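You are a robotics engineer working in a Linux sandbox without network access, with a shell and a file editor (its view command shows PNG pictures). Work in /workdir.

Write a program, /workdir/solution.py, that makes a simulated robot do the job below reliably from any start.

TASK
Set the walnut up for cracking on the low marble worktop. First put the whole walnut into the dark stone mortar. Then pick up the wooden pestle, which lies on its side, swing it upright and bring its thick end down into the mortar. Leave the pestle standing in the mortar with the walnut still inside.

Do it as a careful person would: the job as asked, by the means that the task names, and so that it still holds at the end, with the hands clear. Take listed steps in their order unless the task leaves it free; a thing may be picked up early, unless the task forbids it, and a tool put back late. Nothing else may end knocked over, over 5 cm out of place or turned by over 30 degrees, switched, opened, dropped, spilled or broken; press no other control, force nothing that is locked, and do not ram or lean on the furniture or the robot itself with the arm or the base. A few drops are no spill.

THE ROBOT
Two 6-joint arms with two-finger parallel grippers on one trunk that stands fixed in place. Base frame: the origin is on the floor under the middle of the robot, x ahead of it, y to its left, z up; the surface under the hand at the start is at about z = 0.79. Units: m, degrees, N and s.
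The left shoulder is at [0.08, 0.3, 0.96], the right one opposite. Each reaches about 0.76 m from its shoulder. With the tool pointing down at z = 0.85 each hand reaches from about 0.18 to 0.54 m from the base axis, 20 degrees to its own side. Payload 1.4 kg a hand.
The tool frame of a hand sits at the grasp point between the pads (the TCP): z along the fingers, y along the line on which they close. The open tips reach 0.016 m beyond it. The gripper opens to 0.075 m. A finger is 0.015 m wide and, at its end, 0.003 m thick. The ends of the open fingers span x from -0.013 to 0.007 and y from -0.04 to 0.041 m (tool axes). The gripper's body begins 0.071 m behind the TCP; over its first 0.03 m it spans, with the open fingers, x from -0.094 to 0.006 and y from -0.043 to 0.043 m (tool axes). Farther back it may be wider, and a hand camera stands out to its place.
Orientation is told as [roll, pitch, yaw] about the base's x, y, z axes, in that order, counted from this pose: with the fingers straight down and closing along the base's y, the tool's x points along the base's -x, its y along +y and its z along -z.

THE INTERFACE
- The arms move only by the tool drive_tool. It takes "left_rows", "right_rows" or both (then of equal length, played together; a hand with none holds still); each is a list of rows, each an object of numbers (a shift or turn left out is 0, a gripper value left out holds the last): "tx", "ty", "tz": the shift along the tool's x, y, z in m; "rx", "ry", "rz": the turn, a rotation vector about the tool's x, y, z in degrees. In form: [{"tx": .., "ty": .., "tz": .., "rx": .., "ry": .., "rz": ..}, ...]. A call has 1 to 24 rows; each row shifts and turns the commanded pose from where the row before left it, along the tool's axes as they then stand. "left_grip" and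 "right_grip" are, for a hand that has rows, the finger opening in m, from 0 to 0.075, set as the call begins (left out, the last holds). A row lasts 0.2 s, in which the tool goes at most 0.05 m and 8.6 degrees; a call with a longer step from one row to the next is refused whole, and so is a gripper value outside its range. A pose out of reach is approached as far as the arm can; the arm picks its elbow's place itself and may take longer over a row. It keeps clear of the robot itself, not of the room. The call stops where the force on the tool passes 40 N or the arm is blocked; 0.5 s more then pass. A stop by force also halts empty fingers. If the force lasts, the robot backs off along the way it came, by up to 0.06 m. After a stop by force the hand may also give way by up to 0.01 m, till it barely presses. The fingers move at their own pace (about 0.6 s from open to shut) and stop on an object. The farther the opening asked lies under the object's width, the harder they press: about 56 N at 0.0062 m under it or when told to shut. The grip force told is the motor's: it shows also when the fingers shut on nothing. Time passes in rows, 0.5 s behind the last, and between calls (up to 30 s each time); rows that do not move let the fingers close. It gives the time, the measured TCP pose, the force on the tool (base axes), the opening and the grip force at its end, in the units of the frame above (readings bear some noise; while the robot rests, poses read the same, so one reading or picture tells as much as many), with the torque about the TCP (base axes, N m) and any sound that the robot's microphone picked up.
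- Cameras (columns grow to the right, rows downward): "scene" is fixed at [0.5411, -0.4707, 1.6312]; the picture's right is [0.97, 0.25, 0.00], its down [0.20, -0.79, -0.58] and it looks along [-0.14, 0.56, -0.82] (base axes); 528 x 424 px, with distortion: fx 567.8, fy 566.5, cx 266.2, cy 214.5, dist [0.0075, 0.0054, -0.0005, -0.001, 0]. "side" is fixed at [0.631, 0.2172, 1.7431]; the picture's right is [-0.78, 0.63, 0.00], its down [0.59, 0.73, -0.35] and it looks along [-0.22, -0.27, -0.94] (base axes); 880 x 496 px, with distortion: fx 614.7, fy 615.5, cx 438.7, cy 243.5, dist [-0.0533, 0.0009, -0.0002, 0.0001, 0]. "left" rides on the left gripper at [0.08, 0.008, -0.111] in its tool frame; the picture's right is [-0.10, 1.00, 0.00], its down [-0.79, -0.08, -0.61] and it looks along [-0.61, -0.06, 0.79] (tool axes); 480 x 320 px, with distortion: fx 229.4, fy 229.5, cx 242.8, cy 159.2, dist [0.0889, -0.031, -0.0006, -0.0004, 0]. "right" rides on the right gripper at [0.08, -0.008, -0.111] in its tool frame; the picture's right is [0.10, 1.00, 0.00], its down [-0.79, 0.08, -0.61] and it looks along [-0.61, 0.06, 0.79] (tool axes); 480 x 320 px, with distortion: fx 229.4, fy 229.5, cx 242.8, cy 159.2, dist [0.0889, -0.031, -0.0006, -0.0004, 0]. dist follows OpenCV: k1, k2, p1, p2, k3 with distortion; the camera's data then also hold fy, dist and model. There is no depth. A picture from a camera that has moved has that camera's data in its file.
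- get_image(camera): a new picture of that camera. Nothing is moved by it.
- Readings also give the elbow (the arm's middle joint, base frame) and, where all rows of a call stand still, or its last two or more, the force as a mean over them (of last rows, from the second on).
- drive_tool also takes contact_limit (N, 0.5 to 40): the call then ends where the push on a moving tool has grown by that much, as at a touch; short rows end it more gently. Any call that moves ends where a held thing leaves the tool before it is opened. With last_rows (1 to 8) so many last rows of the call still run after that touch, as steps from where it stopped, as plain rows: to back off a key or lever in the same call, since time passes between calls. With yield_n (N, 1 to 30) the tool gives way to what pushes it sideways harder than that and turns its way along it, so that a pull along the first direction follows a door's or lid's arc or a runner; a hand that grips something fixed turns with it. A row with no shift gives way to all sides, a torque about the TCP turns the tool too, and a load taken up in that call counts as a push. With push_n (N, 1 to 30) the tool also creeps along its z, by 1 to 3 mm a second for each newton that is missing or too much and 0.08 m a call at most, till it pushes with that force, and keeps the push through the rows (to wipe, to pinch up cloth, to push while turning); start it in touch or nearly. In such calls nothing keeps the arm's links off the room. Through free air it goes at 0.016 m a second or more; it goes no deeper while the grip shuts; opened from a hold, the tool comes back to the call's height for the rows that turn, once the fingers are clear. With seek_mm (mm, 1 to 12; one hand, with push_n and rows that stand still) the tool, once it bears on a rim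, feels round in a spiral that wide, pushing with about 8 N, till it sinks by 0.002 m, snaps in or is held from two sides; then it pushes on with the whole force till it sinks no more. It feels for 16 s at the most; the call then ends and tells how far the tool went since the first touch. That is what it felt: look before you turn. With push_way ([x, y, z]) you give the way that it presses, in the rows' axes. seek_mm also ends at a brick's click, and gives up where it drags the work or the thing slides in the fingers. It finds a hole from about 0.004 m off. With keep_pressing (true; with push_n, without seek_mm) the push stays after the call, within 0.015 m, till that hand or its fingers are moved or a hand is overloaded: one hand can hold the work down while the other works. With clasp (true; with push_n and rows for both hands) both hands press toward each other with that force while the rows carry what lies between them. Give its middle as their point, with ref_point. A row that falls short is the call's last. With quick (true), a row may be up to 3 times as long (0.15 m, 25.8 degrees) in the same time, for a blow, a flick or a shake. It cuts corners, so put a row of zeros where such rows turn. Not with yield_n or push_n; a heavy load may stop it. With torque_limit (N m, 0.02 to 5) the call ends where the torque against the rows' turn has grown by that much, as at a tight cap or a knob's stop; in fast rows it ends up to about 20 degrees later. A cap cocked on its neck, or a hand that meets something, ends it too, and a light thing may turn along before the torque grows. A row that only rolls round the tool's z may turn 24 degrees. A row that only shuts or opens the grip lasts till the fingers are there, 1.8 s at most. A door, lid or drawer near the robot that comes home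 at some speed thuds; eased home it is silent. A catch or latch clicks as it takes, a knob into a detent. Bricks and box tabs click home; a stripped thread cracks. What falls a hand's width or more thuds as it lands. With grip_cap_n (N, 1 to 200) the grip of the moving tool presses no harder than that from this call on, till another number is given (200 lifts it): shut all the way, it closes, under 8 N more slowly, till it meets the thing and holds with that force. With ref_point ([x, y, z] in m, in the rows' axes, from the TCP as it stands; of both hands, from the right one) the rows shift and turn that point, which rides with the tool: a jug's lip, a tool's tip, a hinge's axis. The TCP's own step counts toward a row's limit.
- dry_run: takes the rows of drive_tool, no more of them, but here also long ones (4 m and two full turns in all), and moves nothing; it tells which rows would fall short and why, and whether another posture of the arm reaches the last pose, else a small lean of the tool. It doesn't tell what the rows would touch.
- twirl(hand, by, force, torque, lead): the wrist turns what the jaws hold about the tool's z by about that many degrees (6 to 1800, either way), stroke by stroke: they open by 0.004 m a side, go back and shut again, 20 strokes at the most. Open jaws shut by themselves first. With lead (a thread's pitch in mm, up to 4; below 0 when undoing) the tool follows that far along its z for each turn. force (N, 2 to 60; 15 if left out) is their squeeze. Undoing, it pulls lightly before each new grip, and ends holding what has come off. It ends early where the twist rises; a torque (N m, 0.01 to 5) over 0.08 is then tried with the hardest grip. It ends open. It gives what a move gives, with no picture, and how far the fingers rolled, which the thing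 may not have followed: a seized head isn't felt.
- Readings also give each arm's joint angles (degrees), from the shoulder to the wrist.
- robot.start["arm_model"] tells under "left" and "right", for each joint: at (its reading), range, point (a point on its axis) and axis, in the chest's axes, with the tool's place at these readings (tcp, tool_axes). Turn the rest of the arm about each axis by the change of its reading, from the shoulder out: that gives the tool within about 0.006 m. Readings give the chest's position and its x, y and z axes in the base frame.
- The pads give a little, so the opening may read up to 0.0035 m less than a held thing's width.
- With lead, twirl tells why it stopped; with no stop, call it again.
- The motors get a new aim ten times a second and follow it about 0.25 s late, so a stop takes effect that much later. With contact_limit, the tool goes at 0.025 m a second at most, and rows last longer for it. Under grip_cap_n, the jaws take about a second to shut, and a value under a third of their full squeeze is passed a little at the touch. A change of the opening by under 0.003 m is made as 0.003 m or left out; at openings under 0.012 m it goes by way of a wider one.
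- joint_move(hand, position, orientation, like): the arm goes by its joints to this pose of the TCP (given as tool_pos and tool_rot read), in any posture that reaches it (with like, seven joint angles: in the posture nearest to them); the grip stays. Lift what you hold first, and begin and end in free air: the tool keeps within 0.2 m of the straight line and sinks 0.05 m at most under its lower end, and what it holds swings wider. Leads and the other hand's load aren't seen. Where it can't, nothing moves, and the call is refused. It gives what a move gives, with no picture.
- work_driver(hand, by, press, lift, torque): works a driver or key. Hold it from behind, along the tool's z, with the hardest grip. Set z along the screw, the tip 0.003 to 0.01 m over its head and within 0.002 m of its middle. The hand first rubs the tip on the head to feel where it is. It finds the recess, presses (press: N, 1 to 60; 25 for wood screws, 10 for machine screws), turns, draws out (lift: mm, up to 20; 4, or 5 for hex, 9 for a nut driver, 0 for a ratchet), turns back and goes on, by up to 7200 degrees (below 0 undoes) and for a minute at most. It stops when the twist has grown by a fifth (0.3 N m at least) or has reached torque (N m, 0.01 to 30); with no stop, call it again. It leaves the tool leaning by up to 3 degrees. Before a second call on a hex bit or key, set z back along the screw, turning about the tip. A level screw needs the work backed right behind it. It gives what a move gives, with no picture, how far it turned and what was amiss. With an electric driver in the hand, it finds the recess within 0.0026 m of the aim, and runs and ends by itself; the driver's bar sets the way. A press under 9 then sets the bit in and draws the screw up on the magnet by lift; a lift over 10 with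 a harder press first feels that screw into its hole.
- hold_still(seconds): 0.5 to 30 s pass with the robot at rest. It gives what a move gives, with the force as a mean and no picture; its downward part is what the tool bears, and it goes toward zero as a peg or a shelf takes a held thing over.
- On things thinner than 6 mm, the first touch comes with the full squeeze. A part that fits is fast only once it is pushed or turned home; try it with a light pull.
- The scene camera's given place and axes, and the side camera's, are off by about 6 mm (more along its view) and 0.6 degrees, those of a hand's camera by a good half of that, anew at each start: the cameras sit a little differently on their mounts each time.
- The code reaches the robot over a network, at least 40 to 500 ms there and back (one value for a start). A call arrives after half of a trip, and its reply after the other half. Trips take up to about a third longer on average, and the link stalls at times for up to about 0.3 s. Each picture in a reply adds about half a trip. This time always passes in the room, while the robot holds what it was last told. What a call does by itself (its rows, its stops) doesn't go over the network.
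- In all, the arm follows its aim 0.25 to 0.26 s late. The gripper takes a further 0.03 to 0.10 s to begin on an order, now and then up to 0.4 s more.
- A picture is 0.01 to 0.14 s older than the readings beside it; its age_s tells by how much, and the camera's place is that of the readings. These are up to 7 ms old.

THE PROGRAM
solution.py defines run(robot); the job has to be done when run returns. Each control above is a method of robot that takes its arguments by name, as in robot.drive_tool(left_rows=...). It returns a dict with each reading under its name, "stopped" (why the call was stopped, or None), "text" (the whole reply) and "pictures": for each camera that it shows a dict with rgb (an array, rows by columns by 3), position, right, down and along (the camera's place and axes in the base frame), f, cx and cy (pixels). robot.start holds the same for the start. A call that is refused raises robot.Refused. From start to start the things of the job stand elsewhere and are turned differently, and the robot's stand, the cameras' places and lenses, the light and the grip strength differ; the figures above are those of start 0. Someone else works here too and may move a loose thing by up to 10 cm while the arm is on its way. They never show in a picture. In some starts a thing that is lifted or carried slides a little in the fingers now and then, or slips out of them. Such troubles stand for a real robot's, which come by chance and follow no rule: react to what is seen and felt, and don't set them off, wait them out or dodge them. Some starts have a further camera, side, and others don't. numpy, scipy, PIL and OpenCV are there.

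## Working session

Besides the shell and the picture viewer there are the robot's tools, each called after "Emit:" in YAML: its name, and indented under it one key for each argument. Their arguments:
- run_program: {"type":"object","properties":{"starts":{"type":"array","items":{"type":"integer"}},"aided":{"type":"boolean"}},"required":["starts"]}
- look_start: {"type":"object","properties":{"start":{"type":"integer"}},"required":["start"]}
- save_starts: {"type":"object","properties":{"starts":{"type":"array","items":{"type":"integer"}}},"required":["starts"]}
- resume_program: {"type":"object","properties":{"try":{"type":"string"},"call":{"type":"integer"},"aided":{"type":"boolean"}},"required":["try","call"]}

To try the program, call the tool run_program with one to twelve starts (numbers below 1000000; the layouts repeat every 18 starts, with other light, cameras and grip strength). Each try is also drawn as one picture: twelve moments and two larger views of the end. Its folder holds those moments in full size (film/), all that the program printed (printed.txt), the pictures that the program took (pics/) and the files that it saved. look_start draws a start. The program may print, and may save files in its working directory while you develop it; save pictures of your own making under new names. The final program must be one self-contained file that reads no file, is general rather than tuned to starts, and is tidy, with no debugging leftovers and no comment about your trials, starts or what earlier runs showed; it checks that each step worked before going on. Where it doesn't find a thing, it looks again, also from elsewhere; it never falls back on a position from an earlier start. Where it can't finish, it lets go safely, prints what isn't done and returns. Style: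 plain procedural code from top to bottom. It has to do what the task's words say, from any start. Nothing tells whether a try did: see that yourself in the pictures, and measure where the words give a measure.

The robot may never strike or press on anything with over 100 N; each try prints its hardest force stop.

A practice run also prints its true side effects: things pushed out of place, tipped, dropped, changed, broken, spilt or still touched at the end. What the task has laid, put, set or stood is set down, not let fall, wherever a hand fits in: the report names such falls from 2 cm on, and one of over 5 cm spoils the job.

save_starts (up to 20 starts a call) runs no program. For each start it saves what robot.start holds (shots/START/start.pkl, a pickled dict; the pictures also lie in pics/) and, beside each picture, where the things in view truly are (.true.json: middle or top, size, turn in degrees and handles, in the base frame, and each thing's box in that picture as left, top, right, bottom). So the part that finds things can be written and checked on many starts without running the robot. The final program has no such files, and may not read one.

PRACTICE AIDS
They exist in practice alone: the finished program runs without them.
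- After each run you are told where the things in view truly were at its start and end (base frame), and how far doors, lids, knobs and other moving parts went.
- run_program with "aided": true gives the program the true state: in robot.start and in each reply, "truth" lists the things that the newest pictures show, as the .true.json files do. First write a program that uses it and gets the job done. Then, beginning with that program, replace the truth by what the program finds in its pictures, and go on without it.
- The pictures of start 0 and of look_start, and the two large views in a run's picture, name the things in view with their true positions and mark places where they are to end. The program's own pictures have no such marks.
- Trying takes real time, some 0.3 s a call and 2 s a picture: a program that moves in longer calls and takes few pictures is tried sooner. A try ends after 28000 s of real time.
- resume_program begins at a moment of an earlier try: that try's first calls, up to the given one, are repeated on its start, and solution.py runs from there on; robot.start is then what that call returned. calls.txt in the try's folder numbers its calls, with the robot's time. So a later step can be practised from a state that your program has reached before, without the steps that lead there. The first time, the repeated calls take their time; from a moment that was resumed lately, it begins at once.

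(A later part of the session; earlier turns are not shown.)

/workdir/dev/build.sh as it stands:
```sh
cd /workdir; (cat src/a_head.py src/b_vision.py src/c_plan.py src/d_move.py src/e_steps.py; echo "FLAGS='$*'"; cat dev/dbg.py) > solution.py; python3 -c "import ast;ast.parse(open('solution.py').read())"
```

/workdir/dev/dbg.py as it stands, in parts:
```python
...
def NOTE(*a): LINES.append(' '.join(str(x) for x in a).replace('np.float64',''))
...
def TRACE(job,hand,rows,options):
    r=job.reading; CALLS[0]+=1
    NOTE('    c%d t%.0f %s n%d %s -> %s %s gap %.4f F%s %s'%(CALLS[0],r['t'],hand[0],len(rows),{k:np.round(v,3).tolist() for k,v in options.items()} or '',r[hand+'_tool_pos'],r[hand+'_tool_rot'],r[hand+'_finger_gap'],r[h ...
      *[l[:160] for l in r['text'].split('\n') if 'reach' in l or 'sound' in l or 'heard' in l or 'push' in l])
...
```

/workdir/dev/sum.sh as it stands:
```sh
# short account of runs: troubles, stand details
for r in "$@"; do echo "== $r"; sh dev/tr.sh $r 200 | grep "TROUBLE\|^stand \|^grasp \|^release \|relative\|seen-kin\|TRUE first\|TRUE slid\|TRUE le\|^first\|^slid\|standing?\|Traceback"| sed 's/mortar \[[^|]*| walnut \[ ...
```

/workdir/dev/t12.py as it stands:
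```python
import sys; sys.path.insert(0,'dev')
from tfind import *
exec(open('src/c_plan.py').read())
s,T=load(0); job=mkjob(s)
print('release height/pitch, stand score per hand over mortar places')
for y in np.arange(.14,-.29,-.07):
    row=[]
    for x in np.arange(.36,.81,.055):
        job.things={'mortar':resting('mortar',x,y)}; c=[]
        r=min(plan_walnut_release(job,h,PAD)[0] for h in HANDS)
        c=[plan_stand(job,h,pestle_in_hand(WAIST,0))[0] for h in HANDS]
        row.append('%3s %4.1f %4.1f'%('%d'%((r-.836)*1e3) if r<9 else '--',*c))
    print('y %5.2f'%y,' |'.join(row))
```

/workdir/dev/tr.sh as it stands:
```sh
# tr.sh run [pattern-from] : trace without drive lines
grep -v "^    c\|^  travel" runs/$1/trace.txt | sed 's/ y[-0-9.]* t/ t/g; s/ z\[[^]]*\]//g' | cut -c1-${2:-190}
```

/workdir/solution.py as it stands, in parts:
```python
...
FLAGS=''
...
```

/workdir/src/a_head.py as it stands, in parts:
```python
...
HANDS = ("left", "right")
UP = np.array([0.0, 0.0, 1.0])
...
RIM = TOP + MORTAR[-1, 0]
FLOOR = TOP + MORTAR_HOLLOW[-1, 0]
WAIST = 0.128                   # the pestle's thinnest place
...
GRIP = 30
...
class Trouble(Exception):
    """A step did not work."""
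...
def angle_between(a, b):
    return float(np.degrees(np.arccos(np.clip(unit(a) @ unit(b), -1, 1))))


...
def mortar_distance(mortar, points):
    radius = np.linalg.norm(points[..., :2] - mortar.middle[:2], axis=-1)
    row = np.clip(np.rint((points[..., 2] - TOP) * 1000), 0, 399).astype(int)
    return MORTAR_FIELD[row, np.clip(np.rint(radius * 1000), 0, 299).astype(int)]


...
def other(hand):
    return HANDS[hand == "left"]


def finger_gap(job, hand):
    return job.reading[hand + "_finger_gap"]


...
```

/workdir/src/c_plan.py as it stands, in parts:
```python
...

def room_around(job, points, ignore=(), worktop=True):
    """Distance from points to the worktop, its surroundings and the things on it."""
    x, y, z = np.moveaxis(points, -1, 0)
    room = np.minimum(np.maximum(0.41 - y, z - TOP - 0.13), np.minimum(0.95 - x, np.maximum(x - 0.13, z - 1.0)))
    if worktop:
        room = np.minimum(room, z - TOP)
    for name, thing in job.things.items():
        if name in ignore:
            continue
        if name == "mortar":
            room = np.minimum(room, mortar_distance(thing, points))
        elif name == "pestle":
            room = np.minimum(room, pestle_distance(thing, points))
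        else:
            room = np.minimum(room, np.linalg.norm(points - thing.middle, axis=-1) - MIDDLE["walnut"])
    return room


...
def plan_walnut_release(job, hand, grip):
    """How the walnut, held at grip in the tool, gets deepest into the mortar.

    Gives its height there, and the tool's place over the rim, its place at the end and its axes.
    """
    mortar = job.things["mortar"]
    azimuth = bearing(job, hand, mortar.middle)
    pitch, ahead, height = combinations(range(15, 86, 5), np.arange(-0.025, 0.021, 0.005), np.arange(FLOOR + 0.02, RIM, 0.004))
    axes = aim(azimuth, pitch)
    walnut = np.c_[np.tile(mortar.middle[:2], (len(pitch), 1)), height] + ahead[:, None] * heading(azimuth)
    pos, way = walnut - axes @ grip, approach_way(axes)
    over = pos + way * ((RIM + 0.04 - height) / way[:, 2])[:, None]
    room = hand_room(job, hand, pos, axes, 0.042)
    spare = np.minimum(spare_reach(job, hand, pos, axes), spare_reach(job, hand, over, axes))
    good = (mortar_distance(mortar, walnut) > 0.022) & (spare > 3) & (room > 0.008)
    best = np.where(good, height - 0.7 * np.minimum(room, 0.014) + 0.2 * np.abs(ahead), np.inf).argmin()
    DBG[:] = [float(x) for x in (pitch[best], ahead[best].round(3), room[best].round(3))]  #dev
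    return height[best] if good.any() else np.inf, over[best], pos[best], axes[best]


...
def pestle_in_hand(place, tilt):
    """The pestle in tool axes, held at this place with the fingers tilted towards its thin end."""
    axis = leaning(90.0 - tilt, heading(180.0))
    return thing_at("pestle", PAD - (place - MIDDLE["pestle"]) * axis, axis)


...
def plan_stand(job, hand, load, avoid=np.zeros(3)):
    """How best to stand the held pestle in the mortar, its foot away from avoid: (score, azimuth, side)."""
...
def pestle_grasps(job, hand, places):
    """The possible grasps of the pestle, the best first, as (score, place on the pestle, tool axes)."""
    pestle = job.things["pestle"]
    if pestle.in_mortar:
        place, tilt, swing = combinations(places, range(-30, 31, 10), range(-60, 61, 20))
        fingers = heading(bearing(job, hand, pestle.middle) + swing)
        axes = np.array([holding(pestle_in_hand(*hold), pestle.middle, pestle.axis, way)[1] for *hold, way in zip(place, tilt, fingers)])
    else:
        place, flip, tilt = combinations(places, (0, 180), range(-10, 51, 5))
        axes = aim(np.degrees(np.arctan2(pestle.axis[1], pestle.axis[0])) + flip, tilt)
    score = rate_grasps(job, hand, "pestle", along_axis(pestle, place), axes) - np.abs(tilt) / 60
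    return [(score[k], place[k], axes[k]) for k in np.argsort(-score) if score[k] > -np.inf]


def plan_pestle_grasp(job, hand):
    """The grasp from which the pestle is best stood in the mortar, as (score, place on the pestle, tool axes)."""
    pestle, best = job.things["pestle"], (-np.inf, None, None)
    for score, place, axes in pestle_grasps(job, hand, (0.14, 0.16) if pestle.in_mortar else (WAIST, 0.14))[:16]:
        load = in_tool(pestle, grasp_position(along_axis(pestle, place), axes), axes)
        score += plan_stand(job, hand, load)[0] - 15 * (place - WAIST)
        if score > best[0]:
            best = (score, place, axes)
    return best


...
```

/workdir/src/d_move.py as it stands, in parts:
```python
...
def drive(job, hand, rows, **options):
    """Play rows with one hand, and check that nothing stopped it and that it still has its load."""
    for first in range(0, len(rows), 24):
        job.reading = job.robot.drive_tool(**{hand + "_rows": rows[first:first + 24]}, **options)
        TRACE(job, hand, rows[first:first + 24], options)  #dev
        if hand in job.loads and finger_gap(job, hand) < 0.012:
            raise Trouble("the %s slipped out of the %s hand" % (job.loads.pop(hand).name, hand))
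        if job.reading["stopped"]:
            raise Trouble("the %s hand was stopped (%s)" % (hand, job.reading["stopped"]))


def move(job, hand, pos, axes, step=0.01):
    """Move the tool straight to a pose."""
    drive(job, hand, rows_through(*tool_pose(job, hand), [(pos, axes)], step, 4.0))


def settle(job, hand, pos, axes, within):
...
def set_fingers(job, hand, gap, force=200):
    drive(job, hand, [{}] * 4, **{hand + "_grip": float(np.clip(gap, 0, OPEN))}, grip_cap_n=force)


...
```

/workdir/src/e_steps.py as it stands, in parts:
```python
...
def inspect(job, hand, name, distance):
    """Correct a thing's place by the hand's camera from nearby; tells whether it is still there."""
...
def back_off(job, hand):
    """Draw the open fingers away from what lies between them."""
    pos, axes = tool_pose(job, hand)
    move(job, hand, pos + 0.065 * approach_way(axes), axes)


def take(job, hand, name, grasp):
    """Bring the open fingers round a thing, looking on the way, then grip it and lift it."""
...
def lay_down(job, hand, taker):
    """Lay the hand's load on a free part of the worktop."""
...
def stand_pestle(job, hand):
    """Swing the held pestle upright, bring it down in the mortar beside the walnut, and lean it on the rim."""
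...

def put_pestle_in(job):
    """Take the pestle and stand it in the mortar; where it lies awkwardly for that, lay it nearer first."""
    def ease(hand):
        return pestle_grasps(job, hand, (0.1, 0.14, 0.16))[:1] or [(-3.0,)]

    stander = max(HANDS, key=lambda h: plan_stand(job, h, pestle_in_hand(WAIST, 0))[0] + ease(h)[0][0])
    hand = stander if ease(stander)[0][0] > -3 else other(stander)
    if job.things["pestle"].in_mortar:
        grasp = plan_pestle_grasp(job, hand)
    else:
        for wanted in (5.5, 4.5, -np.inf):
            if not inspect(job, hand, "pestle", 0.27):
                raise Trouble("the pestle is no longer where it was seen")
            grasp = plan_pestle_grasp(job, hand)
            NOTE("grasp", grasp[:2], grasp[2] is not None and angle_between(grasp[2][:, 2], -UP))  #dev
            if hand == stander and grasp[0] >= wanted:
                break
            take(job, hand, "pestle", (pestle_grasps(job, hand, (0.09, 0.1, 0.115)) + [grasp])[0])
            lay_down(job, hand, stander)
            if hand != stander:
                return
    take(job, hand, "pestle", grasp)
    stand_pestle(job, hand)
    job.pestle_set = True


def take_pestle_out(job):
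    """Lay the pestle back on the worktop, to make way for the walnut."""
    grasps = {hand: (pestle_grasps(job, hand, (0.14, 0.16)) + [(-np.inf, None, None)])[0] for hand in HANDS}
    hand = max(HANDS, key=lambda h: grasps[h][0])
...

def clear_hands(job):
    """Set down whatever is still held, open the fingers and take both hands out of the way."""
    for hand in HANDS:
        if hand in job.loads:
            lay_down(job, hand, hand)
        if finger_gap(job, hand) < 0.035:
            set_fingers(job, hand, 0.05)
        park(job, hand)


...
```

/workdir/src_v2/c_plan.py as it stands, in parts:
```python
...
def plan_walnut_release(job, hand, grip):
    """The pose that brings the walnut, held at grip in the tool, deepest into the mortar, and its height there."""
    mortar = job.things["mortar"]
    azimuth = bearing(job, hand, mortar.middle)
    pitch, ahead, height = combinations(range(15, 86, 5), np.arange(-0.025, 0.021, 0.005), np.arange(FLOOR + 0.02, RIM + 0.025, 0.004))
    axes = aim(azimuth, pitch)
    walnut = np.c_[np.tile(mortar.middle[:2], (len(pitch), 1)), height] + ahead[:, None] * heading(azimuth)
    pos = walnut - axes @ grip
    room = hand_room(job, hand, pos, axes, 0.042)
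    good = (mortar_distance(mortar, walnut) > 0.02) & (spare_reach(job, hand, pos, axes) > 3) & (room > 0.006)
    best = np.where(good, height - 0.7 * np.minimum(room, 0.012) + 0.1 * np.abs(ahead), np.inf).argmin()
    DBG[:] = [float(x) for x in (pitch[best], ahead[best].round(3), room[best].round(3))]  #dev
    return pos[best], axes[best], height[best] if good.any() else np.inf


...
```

```bash
cd /workdir && python3 - <<'E'
p='src/c_plan.py'; s=open(p).read()
s=s.replace("np.arange(FLOOR + 0.02, RIM, 0.004))","np.arange(FLOOR + 0.02, RIM + 0.025, 0.004))")
s=s.replace("(mortar_distance(mortar, walnut) > 0.022) & (spare > 3) & (room > 0.008)","(mortar_distance(mortar, walnut) > 0.021) & (spare > 3) & (room > 0.0065)")
open(p,'w').write(s)
E
sh dev/build.sh; python3 dev/t12.py
```

```text
release height/pitch, stand score per hand over mortar places
y  0.14  28  2.6  3.5 | 28  2.8  3.5 | 28  3.2  3.5 | 28  3.3  3.5 | 28  3.5  3.5 | 32  3.5  3.5 | 48  3.5  1.5 | 60  3.5 -inf | 76  2.7 -inf
y  0.07  28  2.8  3.3 | 28  3.0  3.4 | 28  3.2  3.5 | 28  3.5  3.5 | 32  3.5  3.5 | 40  3.5  3.5 | 52  3.5  3.5 | 68  3.5 -inf | 80 -inf -inf
y  0.00  28  3.1  3.1 | 28  3.2  3.2 | 28  3.4  3.4 | 28  3.5  3.5 | 36  3.5  3.5 | 48  3.5  3.5 | 60  3.5  3.5 | 72  3.2  3.2 | 84 -inf -inf
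y -0.07  28  3.3  2.8 | 28  3.4  3.0 | 28  3.5  3.2 | 28  3.5  3.5 | 32  3.5  3.5 | 40  3.5  3.5 | 52  3.5  3.5 | 68 -inf  3.5 | 80 -inf -inf
y -0.14  28  3.5  2.6 | 28  3.5  2.8 | 28  3.5  3.2 | 28  3.5  3.3 | 28  3.5  3.5 | 32  3.5  3.5 | 48  1.5  3.5 | 60 -inf  3.5 | 76 -inf  2.7
y -0.21  28  2.9  2.5 | 28  2.0  2.7 | 28  2.2  3.0 | 28  2.5  3.3 | 28  3.5  3.5 | 32  1.5  3.5 | 44 -inf  3.5 | 60 -inf  3.5 | 72 -inf  3.3
y -0.28  28 -inf  0.8 | 28 -inf  2.7 | 28 -inf  3.0 | 28 -inf  3.2 | 28 -inf  3.5 | 32 -inf  3.5 | 44 -inf  3.5 | 56 -inf  3.5 | 72 -inf  3.5
```

Emit:
run_program:
  starts: [22,18,19,20,21,23]
  aided: true

```text
start 22: the program ran to its end; ended at 154 s after 95 calls; force stops 0; side effects: none; picture: runs/013_start22/film.png
truly, at the start (base frame, m): walnut middle [0.459, -0.133, 0.806], turned -49.0 degrees; stone mortar middle [0.755, 0.024, 0.848], turned -95.0 degrees; pestle middle [0.6, 0.2, 0.807], turned 0.0 degrees; curtain ring middle [0.382, -0.316, 0.7], slid to 0.0 (shut 0.0, open 0.558); curtain ring middle [0.382, 0.368, 0.7], slid to 0.0 (shut 0.0, open 0.08); curtain ring middle [0.382, 0.226, 0.7], slid to 0.0 (shut 0.0, open 0.159); curtain ring middle [0.382, -0.405, 0.7], slid to 0.0 (shut 0.0, open 0.638); curtain ring middle [0.382, -0.202, 0.7], slid to 0.0 (shut 0.0, open 0.478); curtain ring middle [0.382, -0.494, 0.7], slid to 0.0 (shut 0.0, open 0.718); curtain ring middle [0.382, 0.105, 0.7], slid to 0.0 (shut 0.0, open 0.239); pecorino piece middle [0.67, -0.34, 0.825], turned -96.0 degrees; curtain ring middle [0.382, -0.09, 0.7], slid to 0.0 (shut 0.0, open 0.399); pecorino piece middle [0.67, -0.4, 0.825], turned -82.0 degrees; wooden board middle [0.7, -0.37, 0.8], turned -90.0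 degrees; dry bread crust middle [0.725, -0.34, 0.825], turned -98.0 degrees; dry bread crust middle [0.725, -0.4, 0.825], turned -95.0 degrees
truly, at the end (base frame, m): walnut middle [0.77, 0.035, 0.835], turned 5.0 degrees; stone mortar middle [0.755, 0.024, 0.848], turned -95.0 degrees; pestle middle [0.723, -0.003, 0.915], turned 165.0 degrees; curtain ring middle [0.382, -0.316, 0.7], slid to 0.0 (shut 0.0, open 0.558); curtain ring middle [0.382, -0.202, 0.7], slid to 0.0 (shut 0.0, open 0.478); pecorino piece middle [0.67, -0.34, 0.825], turned -96.0 degrees; pecorino piece middle [0.67, -0.4, 0.825], turned -82.0 degrees; curtain ring middle [0.382, -0.09, 0.7], slid to 0.0 (shut 0.0, open 0.399); wooden board middle [0.7, -0.37, 0.8], turned -90.0 degrees; dry bread crust middle [0.725, -0.34, 0.825], turned -98.0 degrees; dry bread crust middle [0.725, -0.4, 0.825], turned -95.0 degrees; curtain ring middle [0.382, -0.001, 0.7], slid to 0.0 (shut 0.0, open 0.319)
truly, parts that move: curtain ring slides from 0 (shut) to 558 (open) mm: 0 at the start, 0 to 0 on the way, 0 at the end; curtain ring slides from 0 (shut) to 80 (open) mm: 0 at the start, 0 to 0 on the way, 0 at the end; curtain ring slides from 0 (shut) to 159 (open) mm: 0 at the start, 0 to 0 on the way, 0 at the end; curtain ring slides from 0 (shut) to 638 (open) mm: 0 at the start, 0 to 0 on the way, 0 at the end; curtain ring slides from 0 (shut) to 478 (open) mm: 0 at the start, 0 to 0 on the way, 0 at the end; curtain ring slides from 0 (shut) to 718 (open) mm: 0 at the start, 0 to 0 on the way, 0 at the end; curtain ring slides from 0 (shut) to 239 (open) mm: 0 at the start, 0 to 0 on the way, 0 at the end; curtain ring slides from 0 (shut) to 399 (open) mm: 0 at the start, 0 to 0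 on the way, 0 at the end
The walnut is in the mortar and the pestle stands in it.

start 18: the program ran to its end; ended at 138 s after 94 calls; force stops 0; side effects: none; picture: runs/013_start18/film.png
truly, at the start (base frame, m): walnut middle [0.633, -0.116, 0.806], turned 31.0 degrees; stone mortar middle [0.469, 0.004, 0.848], turned -8.0 degrees; pestle middle [0.55, 0.15, 0.807], turned 0.0 degrees; curtain ring middle [0.332, 0.176, 0.7], slid to 0.0 (shut 0.0, open 0.159); pecorino piece middle [0.62, -0.39, 0.825], turned -96.0 degrees; curtain ring middle [0.332, -0.14, 0.7], slid to 0.0 (shut 0.0, open 0.399); pecorino piece middle [0.62, -0.45, 0.825], turned -82.0 degrees; wooden board middle [0.65, -0.42, 0.8], turned -90.0 degrees; dry bread crust middle [0.675, -0.39, 0.825], turned -98.0 degrees; curtain ring middle [0.332, 0.055, 0.7], slid to 0.0 (shut 0.0, open 0.239); dry bread crust middle [0.675, -0.45, 0.825], turned -95.0 degrees; curtain ring middle [0.332, 0.685, 0.87], slid to 0.0 (shut 0.0, open 0.08)
truly, at the end (base frame, m): walnut middle [0.452, -0.001, 0.836], turned 42.0 degrees; stone mortar middle [0.469, 0.004, 0.848], turned -8.0 degrees; pestle middle [0.509, 0.014, 0.915], turned 153.0 degrees; pecorino piece middle [0.62, -0.39, 0.825], turned -96.0 degrees; pecorino piece middle [0.62, -0.45, 0.825], turned -82.0 degrees; wooden board middle [0.65, -0.42, 0.8], turned -90.0 degrees; dry bread crust middle [0.675, -0.39, 0.825], turned -98.0 degrees; dry bread crust middle [0.675, -0.45, 0.825], turned -95.0 degrees; curtain ring middle [0.332, 0.685, 0.87], slid to 0.0 (shut 0.0, open 0.08)
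truly, parts that move: curtain ring slides from 0 (shut) to 159 (open) mm: 0 at the start, 0 to 0 on the way, 0 at the end; curtain ring slides from 0 (shut) to 399 (open) mm: 0 at the start, 0 to 0 on the way, 0 at the end; curtain ring slides from 0 (shut) to 239 (open) mm: 0 at the start, 0 to 0 on the way, 0 at the end; curtain ring slides from 0 (shut) to 80 (open) mm: 0 at the start, 0 to 0 on the way, 0 at the end
The walnut is in the mortar and the pestle stands in it.

start 19: the program ran to its end; ended at 153 s after 94 calls; force stops 0; side effects: none; picture: runs/013_start19/film.png
truly, at the start (base frame, m): walnut middle [0.649, -0.169, 0.806], turned 45.0 degrees; stone mortar middle [0.67, -0.04, 0.848], turned -70.0 degrees; pestle middle [0.6, 0.15, 0.807], turned 0.0 degrees; curtain ring middle [0.382, 0.318, 0.7], slid to 0.0 (shut 0.0, open 0.08); curtain ring middle [0.382, -0.252, 0.7], slid to 0.0 (shut 0.0, open 0.478); curtain ring middle [0.382, -0.366, 0.7], slid to 0.0 (shut 0.0, open 0.558); curtain ring middle [0.382, 0.176, 0.7], slid to 0.0 (shut 0.0, open 0.159); curtain ring middle [0.382, -0.455, 0.7], slid to 0.0 (shut 0.0, open 0.638); curtain ring middle [0.382, -0.14, 0.7], slid to 0.0 (shut 0.0, open 0.399); pecorino piece middle [0.67, -0.39, 0.825], turned -96.0 degrees; curtain ring middle [0.382, -0.544, 0.7], slid to 0.0 (shut 0.0, open 0.718); curtain ring middle [0.382, 0.055, 0.7], slid to 0.0 (shut 0.0, open 0.239); curtain ring middle [0.382, -0.051, 0.7], slid to 0.0 (shut 0.0, open 0.319); pecorino piece middle [0.67, -0.45, 0.825], turned -82.0 degrees; wooden board middle [0.7, -0.42, 0.8], turned -90.0 degrees; dry bread crust middle [0.725, -0.39, 0.825], turned -98.0 degrees
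truly, at the end (base frame, m): walnut middle [0.686, -0.033, 0.836], turned 2.0 degrees; stone mortar middle [0.67, -0.04, 0.848], turned -70.0 degrees; pestle middle [0.64, -0.069, 0.915], turned 129.0 degrees; curtain ring middle [0.382, -0.252, 0.7], slid to 0.0 (shut 0.0, open 0.478); curtain ring middle [0.382, -0.14, 0.7], slid to 0.0 (shut 0.0, open 0.399); pecorino piece middle [0.67, -0.39, 0.825], turned -96.0 degrees; pecorino piece middle [0.67, -0.45, 0.825], turned -82.0 degrees; curtain ring middle [0.382, -0.051, 0.7], slid to 0.0 (shut 0.0, open 0.319); wooden board middle [0.7, -0.42, 0.8], turned -90.0 degrees; dry bread crust middle [0.725, -0.39, 0.825], turned -98.0 degrees; dry bread crust middle [0.725, -0.45, 0.825], turned -95.0 degrees
truly, parts that move: curtain ring slides from 0 (shut) to 80 (open) mm: 0 at the start, 0 to 0 on the way, 0 at the end; curtain ring slides from 0 (shut) to 478 (open) mm: 0 at the start, 0 to 0 on the way, 0 at the end; curtain ring slides from 0 (shut) to 558 (open) mm: 0 at the start, 0 to 0 on the way, 0 at the end; curtain ring slides from 0 (shut) to 159 (open) mm: 0 at the start, 0 to 0 on the way, 0 at the end; curtain ring slides from 0 (shut) to 638 (open) mm: 0 at the start, 0 to 0 on the way, 0 at the end; curtain ring slides from 0 (shut) to 399 (open) mm: 0 at the start, 0 to 0 on the way, 0 at the end; curtain ring slides from 0 (shut) to 718 (open) mm: 0 at the start, 0 to 0 on the way, 0 at the end; curtain ring slides from 0 (shut) to 239 (open) mm: 0 at the start, 0 to 0 on the way, 0 at the end
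The walnut is in the mortar and the pestle stands in it.

start 20: the program ran to its end; ended at 143 s after 94 calls; force stops 0; side effects: none; picture: runs/013_start20/film.png
truly, at the start (base frame, m): walnut middle [0.612, -0.102, 0.806], turned 3.0 degrees; stone mortar middle [0.441, -0.042, 0.848], turned 165.0 degrees; pestle middle [0.55, 0.15, 0.807], turned 0.0 degrees; curtain ring middle [0.332, -0.252, 0.7], slid to 0.0 (shut 0.0, open 0.478); curtain ring middle [0.332, 0.318, 0.7], slid to 0.0 (shut 0.0, open 0.08); curtain ring middle [0.332, -0.366, 0.7], slid to 0.0 (shut 0.0, open 0.558); curtain ring middle [0.332, 0.176, 0.7], slid to 0.0 (shut 0.0, open 0.159); pecorino piece middle [0.62, -0.39, 0.825], turned -96.0 degrees; curtain ring middle [0.332, -0.14, 0.7], slid to 0.0 (shut 0.0, open 0.399); pecorino piece middle [0.62, -0.45, 0.825], turned -82.0 degrees; wooden board middle [0.65, -0.42, 0.8], turned -90.0 degrees; dry bread crust middle [0.675, -0.39, 0.825], turned -98.0 degrees; curtain ring middle [0.332, -0.544, 0.7], slid to 0.0 (shut 0.0, open 0.718); dry bread crust middle [0.675, -0.45, 0.825], turned -95.0 degrees; curtain ring middle [0.332, 0.055, 0.7], slid to 0.0 (shut 0.0, open 0.239)
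truly, at the end (base frame, m): walnut middle [0.439, -0.021, 0.837], turned 19.0 degrees; stone mortar middle [0.441, -0.042, 0.848], turned 166.0 degrees; pestle middle [0.445, -0.084, 0.913], turned 137.0 degrees; curtain ring middle [0.332, -0.252, 0.7], slid to 0.0 (shut 0.0, open 0.478); curtain ring middle [0.332, -0.366, 0.7], slid to 0.0 (shut 0.0, open 0.558); pecorino piece middle [0.62, -0.39, 0.825], turned -96.0 degrees; curtain ring middle [0.332, 0.318, 0.7], slid to 0.0 (shut 0.0, open 0.08); pecorino piece middle [0.62, -0.45, 0.825], turned -82.0 degrees; curtain ring middle [0.332, -0.14, 0.7], slid to 0.0 (shut 0.0, open 0.399); curtain ring middle [0.332, -0.455, 0.7], slid to 0.0 (shut 0.0, open 0.638); wooden board middle [0.65, -0.42, 0.8], turned -90.0 degrees; dry bread crust middle [0.675, -0.39, 0.825], turned -98.0 degrees; dry bread crust middle [0.675, -0.45, 0.825], turned -95.0 degrees; curtain ring middle [0.332, -0.544, 0.7], slid to 0.0 (shut 0.0, open 0.718)
truly, parts that move: curtain ring slides from 0 (shut) to 478 (open) mm: 0 at the start, 0 to 0 on the way, 0 at the end; curtain ring slides from 0 (shut) to 80 (open) mm: 0 at the start, 0 to 0 on the way, 0 at the end; curtain ring slides from 0 (shut) to 558 (open) mm: 0 at the start, 0 to 0 on the way, 0 at the end; curtain ring slides from 0 (shut) to 159 (open) mm: 0 at the start, 0 to 0 on the way, 0 at the end; curtain ring slides from 0 (shut) to 399 (open) mm: 0 at the start, 0 to 0 on the way, 0 at the end; curtain ring slides from 0 (shut) to 718 (open) mm: 0 at the start, 0 to 0 on the way, 0 at the end; curtain ring slides from 0 (shut) to 239 (open) mm: 0 at the start, 0 to 0 on the way, 0 at the end; curtain ring slides from 0 (shut) to 638 (open) mm: 0 at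 the start, 0 to 0 on the way, 0 at the end
The walnut is in the mortar and the pestle stands in it.

start 21: the program ran to its end; ended at 156 s after 92 calls; force stops 0; side effects: none; picture: runs/013_start21/film.png
truly, at the start (base frame, m): walnut middle [0.405, -0.116, 0.806], turned 111.0 degrees; stone mortar middle [0.609, -0.066, 0.848], turned -49.0 degrees; pestle middle [0.55, 0.15, 0.807], turned 0.0 degrees; curtain ring middle [0.332, 0.176, 0.7], slid to 0.0 (shut 0.0, open 0.159); pecorino piece middle [0.62, -0.39, 0.825], turned -96.0 degrees; curtain ring middle [0.332, -0.14, 0.7], slid to 0.0 (shut 0.0, open 0.399); pecorino piece middle [0.62, -0.45, 0.825], turned -82.0 degrees; wooden board middle [0.65, -0.42, 0.8], turned -90.0 degrees; dry bread crust middle [0.675, -0.39, 0.825], turned -98.0 degrees; curtain ring middle [0.332, -0.544, 0.7], slid to 0.0 (shut 0.0, open 0.718); curtain ring middle [0.332, 0.055, 0.7], slid to 0.0 (shut 0.0, open 0.239); curtain ring middle [0.332, -0.051, 0.7], slid to 0.0 (shut 0.0, open 0.319); dry bread crust middle [0.675, -0.45, 0.825], turned -95.0 degrees; curtain ring middle [0.332, -0.699, 0.7], slid to 0.0 (shut 0.0, open 0.797)
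truly, at the end (base frame, m): walnut middle [0.59, -0.067, 0.836], turned 86.0 degrees; stone mortar middle [0.609, -0.066, 0.848], turned -49.0 degrees; pestle middle [0.649, -0.054, 0.914], turned 103.0 degrees; pecorino piece middle [0.62, -0.39, 0.825], turned -96.0 degrees; pecorino piece middle [0.62, -0.45, 0.825], turned -82.0 degrees; curtain ring middle [0.332, -0.455, 0.7], slid to 0.0 (shut 0.0, open 0.638); dry bread crust middle [0.675, -0.39, 0.825], turned -98.0 degrees; wooden board middle [0.65, -0.42, 0.8], turned -90.0 degrees; dry bread crust middle [0.675, -0.45, 0.825], turned -95.0 degrees; curtain ring middle [0.332, -0.544, 0.7], slid to 0.0 (shut 0.0, open 0.718)
truly, parts that move: curtain ring slides from 0 (shut) to 159 (open) mm: 0 at the start, 0 to 0 on the way, 0 at the end; curtain ring slides from 0 (shut) to 399 (open) mm: 0 at the start, 0 to 0 on the way, 0 at the end; curtain ring slides from 0 (shut) to 718 (open) mm: 0 at the start, 0 to 0 on the way, 0 at the end; curtain ring slides from 0 (shut) to 239 (open) mm: 0 at the start, 0 to 0 on the way, 0 at the end; curtain ring slides from 0 (shut) to 319 (open) mm: 0 at the start, 0 to 0 on the way, 0 at the end; curtain ring slides from 0 (shut) to 797 (open) mm: 0 at the start, 0 to 0 on the way, 0 at the end; curtain ring slides from 0 (shut) to 80 (open) mm: 0 at the start, 0 to 0 on the way, 0 at the end; curtain ring slides from 0 (shut) to 638 (open) mm: 0 at the start, 0 to 0 on the way, 0 at the end
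The walnut is in the mortar and the pestle stands in it.

start 23: the program ran to its end; ended at 124 s after 91 calls; force stops 0; side effects: none; picture: runs/013_start23/film.png
truly, at the start (base frame, m): walnut middle [0.408, -0.176, 0.806], turned 10.0 degrees; stone mortar middle [0.616, -0.031, 0.848], turned -144.0 degrees; pestle middle [0.5, 0.1, 0.807], turned 0.0 degrees; pecorino piece middle [0.57, -0.44, 0.825], turned -96.0 degrees; pecorino piece middle [0.57, -0.5, 0.825], turned -82.0 degrees; dry bread crust middle [0.625, -0.44, 0.825], turned -98.0 degrees; wooden board middle [0.6, -0.47, 0.8], turned -90.0 degrees; dry bread crust middle [0.625, -0.5, 0.825], turned -95.0 degrees
truly, at the end (base frame, m): walnut middle [0.607, -0.048, 0.835], turned 143.0 degrees; stone mortar middle [0.616, -0.031, 0.848], turned -144.0 degrees; pestle middle [0.642, 0.001, 0.915], turned 127.0 degrees; pecorino piece middle [0.57, -0.44, 0.825], turned -96.0 degrees; pecorino piece middle [0.57, -0.5, 0.825], turned -82.0 degrees; dry bread crust middle [0.625, -0.44, 0.825], turned -98.0 degrees; wooden board middle [0.6, -0.47, 0.8], turned -90.0 degrees; dry bread crust middle [0.625, -0.5, 0.825], turned -95.0 degrees
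truly, parts that move: oven door turns from 0 (shut) to 88 (open) degrees: -0 at the start, -0 to -0 on the way, -0 at the end
The walnut is in the mortar and the pestle stands in it.
```

```bash
cd /workdir; sh dev/sum.sh 013_start22 013_start18 013_start19 013_start20 013_start21 013_start23; grep -h "at release" runs/013*/trace.txt | cut -c1-160
```

```text
== 013_start22
release 0.9125000000000001 [70.0, 0.0, 0.008] [0.7433 0.0273 0.911 ]
grasp ((2.796690265003953), (0.14)) 24.99999999999999
grasp ((6.589871747423555), (0.128)) 0.0
stand 4.41 [0.0, -120.0, 22.0, 0.028] [ 0.72  0.54 -0.  ]
  err: kin [ 6. -5.  3.] seen [  2.   1. -12.] tilt kin 0.6 seen 0.5 true 2
TRUE first touch [-0.014 -0.019 -0.012] #36 pestle [0.738, 0.009, 0.918] t4 |
TRUE leaned #37 pestle [0.722, -0.003, 0.917] t18 |
TRUE let go #38 pestle [0.723, -0.003, 0.915] t18 |
standing? [0.82 0.78] #41 pestle [0.7174 0.0044 0.9151] [-0.2  -0.14  0.97] q 0.78 vs truth [-6.  7.  0.]
== 013_start18
release 0.8645 [20.0, 0.005, 0.009] [0.4712 0.0142 0.8718]
grasp (-inf, None) False
grasp ((6.517447446286508), (0.128)) 4.999999999999919
stand 3.71 [0.0, 60.0, 22.0, 0.027] [-0.24  0.05 -0.  ]
  err: kin [ 6. -6.  0.] seen [-2. -3. -5.] tilt kin 0.7 seen 8.2 true 8
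TRUE first touch [0.03  0.005 0.016] #35 pestle [0.496, 0.014, 0.937] t3 |
TRUE slid [0.03  0.001 0.008] #36 pestle [0.493, 0.012, 0.93] t3 |
TRUE slid [ 0.026 -0.002 -0.004] #37 pestle [0.488, 0.009, 0.918] t4 |
TRUE leaned #38 pestle [0.509, 0.015, 0.915] t19 |
TRUE let go #39 pestle [0.509, 0.014, 0.915] t18 |
standing? [0.8  0.95] #42 pestle [0.5058 0.0207 0.9137] [0.29 0.06 0.96] q 0.80 vs truth [-3.  7. -1.]
== 013_start19
release 0.8885000000000001 [50.0, 0.01, 0.008] [ 0.678  -0.0338  0.8906]
grasp (-inf, None) False
grasp ((6.616666666666667), (0.128)) 0.0
stand 3.98 [-15.0, -120.0, 25.0, 0.026] [ 0.54  0.18 -0.  ]
  err: kin [ 4. -5.  3.] seen [-2.  3. -0.] tilt kin 0.7 seen 3.1 true 1
TRUE first touch [-0.012 -0.016  0.001] #36 pestle [0.656, -0.053, 0.92] t1 |
TRUE leaned #37 pestle [0.642, -0.064, 0.917] t14 |
TRUE let go #38 pestle [0.64, -0.069, 0.915] t18 |
standing? [0.8  0.93] #41 pestle [ 0.6294 -0.0575  0.9151] [-0.18 -0.16  0.97] q 0.80 vs truth [-11.  12.   0.]
== 013_start20
release 0.8685 [15.0, 0.0, 0.008] [ 0.438  -0.0338  0.8722]
grasp (-inf, None) False
grasp ((6.533333333333333), (0.128)) 4.999999999999992
stand 3.55 [0.0, -60.0, 19.0, 0.029] [-0.07  0.11 -0.  ]
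  err: kin [ 18.   8. -16.] seen [-2. -3. -9.] tilt kin 1.1 seen 2.4 true 4
TRUE first touch [ 0.006 -0.036  0.006] #35 pestle [0.446, -0.067, 0.933] t2 |
TRUE slid [ 0.008 -0.035 -0.009] #36 pestle [0.443, -0.063, 0.918] t3 |
TRUE leaned #37 pestle [0.446, -0.084, 0.914] t23 |
TRUE let go #38 pestle [0.445, -0.084, 0.913] t22 |
standing? [0.82 0.94] #41 pestle [ 0.4428 -0.0922  0.9137] [ 0.09 -0.28  0.96] q 0.82 vs truth [-2. -8.  1.]
== 013_start21
release 0.8725 [35.0, 0.02, 0.009] [ 0.6223 -0.0623  0.8771]
grasp ((4.399586772869149), (0.128)) 19.999999999999993
grasp ((6.616666666666667), (0.128)) 0.0
stand 4.58 [0.0, 60.0, 36.0, 0.027] [-1.15 -0.11 -0.  ]
  err: kin [-15.   2.  17.] seen [-2.  2. -3.] tilt kin 1.0 seen 3.3 true 4
TRUE first touch [0.031 0.004 0.002] #35 pestle [0.633, -0.061, 0.925] t4 |
TRUE leaned #36 pestle [0.651, -0.055, 0.918] t21 |
TRUE let go #37 pestle [0.649, -0.054, 0.914] t20 |
standing? [0.82 0.95] #40 pestle [ 0.6544 -0.0548  0.9137] [0.29 0.06 0.96] q 0.82 vs truth [ 5. -1. -0.]
== 013_start23
release 0.8805000000000001 [45.0, 0.02, 0.008] [ 0.6441 -0.0055  0.8843]
grasp ((4.310835570993033), (0.128)) 9.999999999999975
grasp ((6.616666666666667), (0.128)) 0.0
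stand 4.43 [0.0, 90.0, 35.0, 0.027] [-0.54 -0.72 -0.  ]
  err: kin [-4. -8.  3.] seen [-4.  2.  2.] tilt kin 0.7 seen 0.4 true 1
TRUE first touch [0.019 0.012 0.   ] #35 pestle [0.632, -0.017, 0.918] t3 |
TRUE leaned #36 pestle [0.641, 0.0, 0.916] t17 |
TRUE let go #37 pestle [0.642, 0.001, 0.915] t18 |
standing? [0.85 0.97] #40 pestle [0.6534 0.0076 0.9151] [0.16 0.18 0.97] q 0.85 vs truth [11.  7.  0.]
TRUE at release #14 mortar [0.469, 0.004, 0.848] y-8.0 t0 z[0.79, 0.906] | walnut [0.473, 0.011, 0.864] y50.0 t15 z[0.845, 0.884] | pestle [0.55, 0.15, 0.807] y
TRUE at release #15 mortar [0.67, -0.04, 0.848] y-70.0 t0 z[0.79, 0.906] | walnut [0.679, -0.038, 0.887] y11.0 t9 z[0.869, 0.906] | pestle [0.6, 0.15, 0.807] y0
TRUE at release #14 mortar [0.441, -0.042, 0.848] y165.0 t0 z[0.79, 0.906] | walnut [0.445, -0.035, 0.865] y15.0 t15 z[0.844, 0.885] | pestle [0.55, 0.15, 0.807
TRUE at release #14 mortar [0.609, -0.066, 0.848] y-49.0 t0 z[0.79, 0.906] | walnut [0.631, -0.06, 0.868] y107.0 t34 z[0.845, 0.89] | pestle [0.55, 0.15, 0.807]
TRUE at release #14 mortar [0.755, 0.024, 0.848] y-95.0 t0 z[0.79, 0.906] | walnut [0.753, 0.024, 0.915] y-4.0 t41 z[0.89, 0.94] | pestle [0.6, 0.2, 0.807] y0.0
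TRUE at release #14 mortar [0.616, -0.031, 0.848] y-144.0 t0 z[0.79, 0.906] | walnut [0.645, -0.017, 0.874] y33.0 t44 z[0.85, 0.898] | pestle [0.5, 0.1, 0.807] 
```

View /workdir/runs/013_start22/film.png

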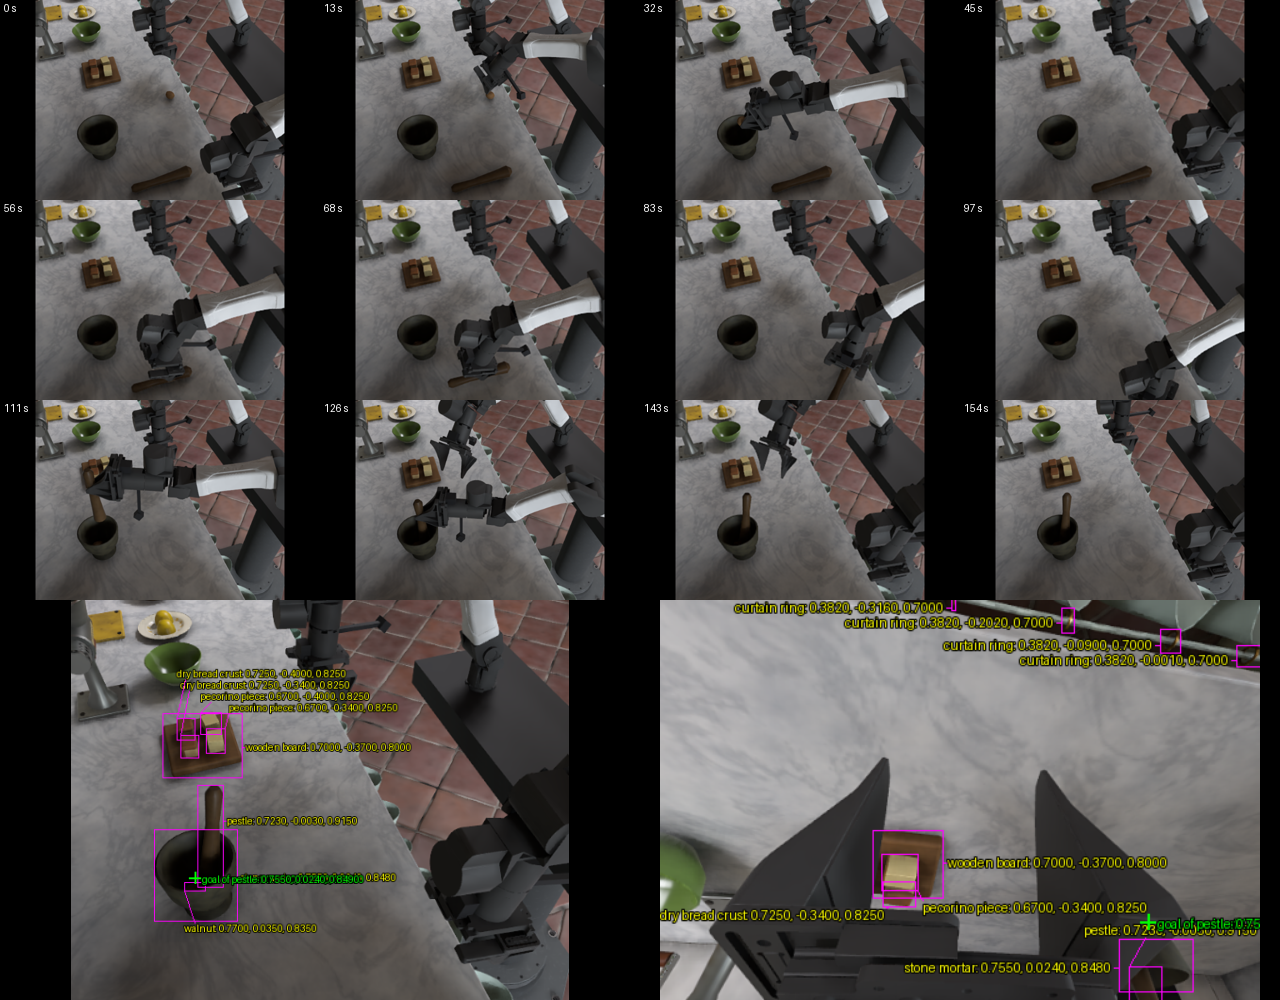

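```bash
cd /workdir && python3 - <<'E'
p='src/d_move.py'; s=open(p).read()
old=s[s.index("        TRACE(job, hand, rows[first"):s.index("def move(job")]
new='''        TRACE(job, hand, rows[first:first + 24], options)  #dev
        stopped = job.reading["stopped"]
        if stopped and hand in job.loads:
            job.reading = job.robot.drive_tool(**{hand + "_rows": [{}] * 6, hand + "_grip": 0.0}, grip_cap_n=GRIP)
            TRACE(job, hand, [], {})  #dev
        if hand in job.loads and finger_gap(job, hand) < 0.012:
            raise Trouble("the %s slipped out of the %s hand" % (job.loads.pop(hand).name, hand))
        if stopped:
            raise Trouble("the %s hand was stopped (%s)" % (hand, stopped))


'''
s=s.replace(old,new); open(p,'w').write(s)

p='src/c_plan.py'; s=open(p).read()
s=s.replace('''    if pestle.in_mortar:
        place, tilt, swing''','''    if pestle.axis[2] > 0.4:
        place, tilt, swing''')
open(p,'w').write(s)

p='src/e_steps.py'; s=open(p).read()
old=s[s.index("def put_pestle_in(job):"):s.index("def clear_hands(job):")]
new='''def put_pestle_in(job):
    """Take the pestle and stand it in the mortar; where it lies awkwardly for that, lay it down better first."""
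    reach = {hand: plan_fetch(job, hand)[0] for hand in HANDS}
    stander = max(HANDS, key=lambda h: plan_stand(job, h, pestle_in_hand(WAIST, 0))[0] + max(reach[h], -3))
    hand = stander if reach[stander] > -np.inf else other(stander)
    for wanted in (5.5, 4.5, -np.inf):
        if not job.things["pestle"].in_mortar and not inspect(job, hand, "pestle", 0.27):
            raise Trouble("the pestle is no longer where it was seen")
        grasp = plan_pestle_grasp(job, hand)
        NOTE("grasp", grasp[:2], grasp[2] is not None and angle_between(grasp[2][:, 2], -UP))  #dev
        if hand == stander and grasp[0] >= (3.0 if job.things["pestle"].axis[2] > 0.4 else wanted):
            break
        take(job, hand, "pestle", plan_fetch(job, hand))
        lay_down(job, hand, stander)
        if hand != stander:
            return
    take(job, hand, "pestle", grasp)
    stand_pestle(job, hand)
    job.pestle_set = True


def take_pestle_out(job):
    """Lay the pestle back on the worktop, to make way for the walnut."""
    hand = max(HANDS, key=lambda h: plan_fetch(job, h)[0])
    take(job, hand, "pestle", plan_fetch(job, hand))
    lay_down(job, hand, hand)


'''
s=s.replace(old,new); open(p,'w').write(s)

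p='src/c_plan.py'; s=open(p).read()
s=s.replace('''def plan_pestle_grasp(job, hand):''','''def plan_fetch(job, hand):
    """The best grasp for merely moving the pestle, near its middle if that can be had."""
    for places in ((0.09, 0.1, 0.115), (0.07, 0.14, 0.16), (0.05, 0.175)):
        grasps = pestle_grasps(job, hand, places)
        if grasps:
            return grasps[0]
    return NO_GRASP


def plan_pestle_grasp(job, hand):''')
s=s.replace('''job.things["pestle"], (-np.inf, None, None)''','''job.things["pestle"], NO_GRASP''')
s=s.replace('''def room_around(job, points''','''NO_GRASP = (-np.inf, None, None)


def room_around(job, points''',1)
open(p,'w').write(s)
E
cat >> dev/dbg.py <<'E'
if 'drop' in FLAGS:
    _drive=drive; DROP={}
    def drive(job,hand,rows,**options):
        if not DROP:
            rng=np.random.default_rng(int(abs(job.robot.start['pictures']['scene']['position'][0])*1e5)); DROP['rng']=rng
            DROP['walnut']=int(rng.integers(1,40)) if 'dropw' in FLAGS else -1
            DROP['pestle']=int(rng.integers(1,30) if rng.random()<.4 else rng.integers(38,85)) if 'dropp' in FLAGS else -1
            NOTE('DROP plan',DROP['walnut'],DROP['pestle'])
        if hand in job.loads and not options and DROP[job.loads[hand].name]>0:
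            n=job.loads[hand].name; k=DROP[n]; DROP[n]-=len(rows)
            if k<=len(rows):
                _drive(job,hand,rows[:k]); DROP[n]=-1
                for g in (0.075,0.0):
                    job.reading=job.robot.drive_tool(**{hand+'_rows':[{}]*6,hand+'_grip':g})
                NOTE('TROUBLE DROPPED',n,job.reading[hand+'_tool_pos'],job.reading[hand+'_tool_rot'],job.reading[hand+'_finger_gap'])
                return _drive(job,hand,[{}])
        _drive(job,hand,rows,**options)
E
grep "^    c" runs/013_start19/trace.txt | awk '{print $1,$3,$4,$(NF-3)}' | tr '\n' ';' | cut -c1-1500; sh dev/build.sh noside drop dropw dropp
```

```text
c3 r n15 0.0751;c5 r n4 0.0650;c6 r n8 0.0650;c10 r n4 0.0650;c12 r n4 0.0650;c14 r n2 0.0650;c16 r n4 0.0281;c17 r n5 0.0281;c19 r n12 0.0281;c20 r n2 0.0281;c23 r n4 0.0281;c27 r n4 0.0281;c28 r n4 0.0281;c29 r n3 0.0281;c31 r n4 0.0380;c32 r n8 0.0380;c33 r n18 0.0380;c36 l n11 0.0751;c38 l n4 0.0600;c39 l n8 0.0600;c43 l n4 0.0600;c45 l n4 0.0600;c47 l n4 0.0278;c48 l n5 0.0278;c50 l n14 0.0278;c51 l n2 0.0278;c52 l n18 0.0278;c54 l n4 0.0357;c55 l n4 0.0597;c56 l n7 0.0597;c57 l n11 0.0597;c59 l n4 0.0597;c60 l n9 0.0597;c64 l n4 0.0597;c66 l n3 0.0597;c68 l n4 0.0229;c69 l n5 0.0229;c71 l n24 0.0229;c74 r n9 0.0380;c76 l n2 0.0229;c77 l n9 0.0229;c78 l n5 0.0229;c79 l n20 0.0226;c81 l n7 0.0226;c83 l n4 0.0307;c84 l n4 0.0597;c85 l n7 0.0597;c87 l n24 0.0597;c88 l n5 0.0597;c89 r n9 0.0380;c92 r n14 0.0380;c94 r n13 0.0380;
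```

```bash
cd /workdir && python3 - <<'E'
p='dev/dbg.py'; s=open(p).read()
s=s.replace("rng.integers(1,40)","rng.integers(1,30)").replace("rng.integers(1,30) if rng.random()<.4 else rng.integers(38,85)","rng.integers(1,21) if rng.random()<.3 else rng.integers(24,62)")
open(p,'w').write(s)
p='src/e_steps.py'; s=open(p).read()
s=s.replace('''        if finger_gap(job, hand) < 0.035:
            set_fingers(job, hand, 0.05)
''','''        if finger_gap(job, hand) < 0.012:
            set_fingers(job, hand, 0.05)
            back_off(job, hand)
''')
open(p,'w').write(s)
E
sh dev/build.sh noside drop dropw dropp
```

```text
(no output)
```

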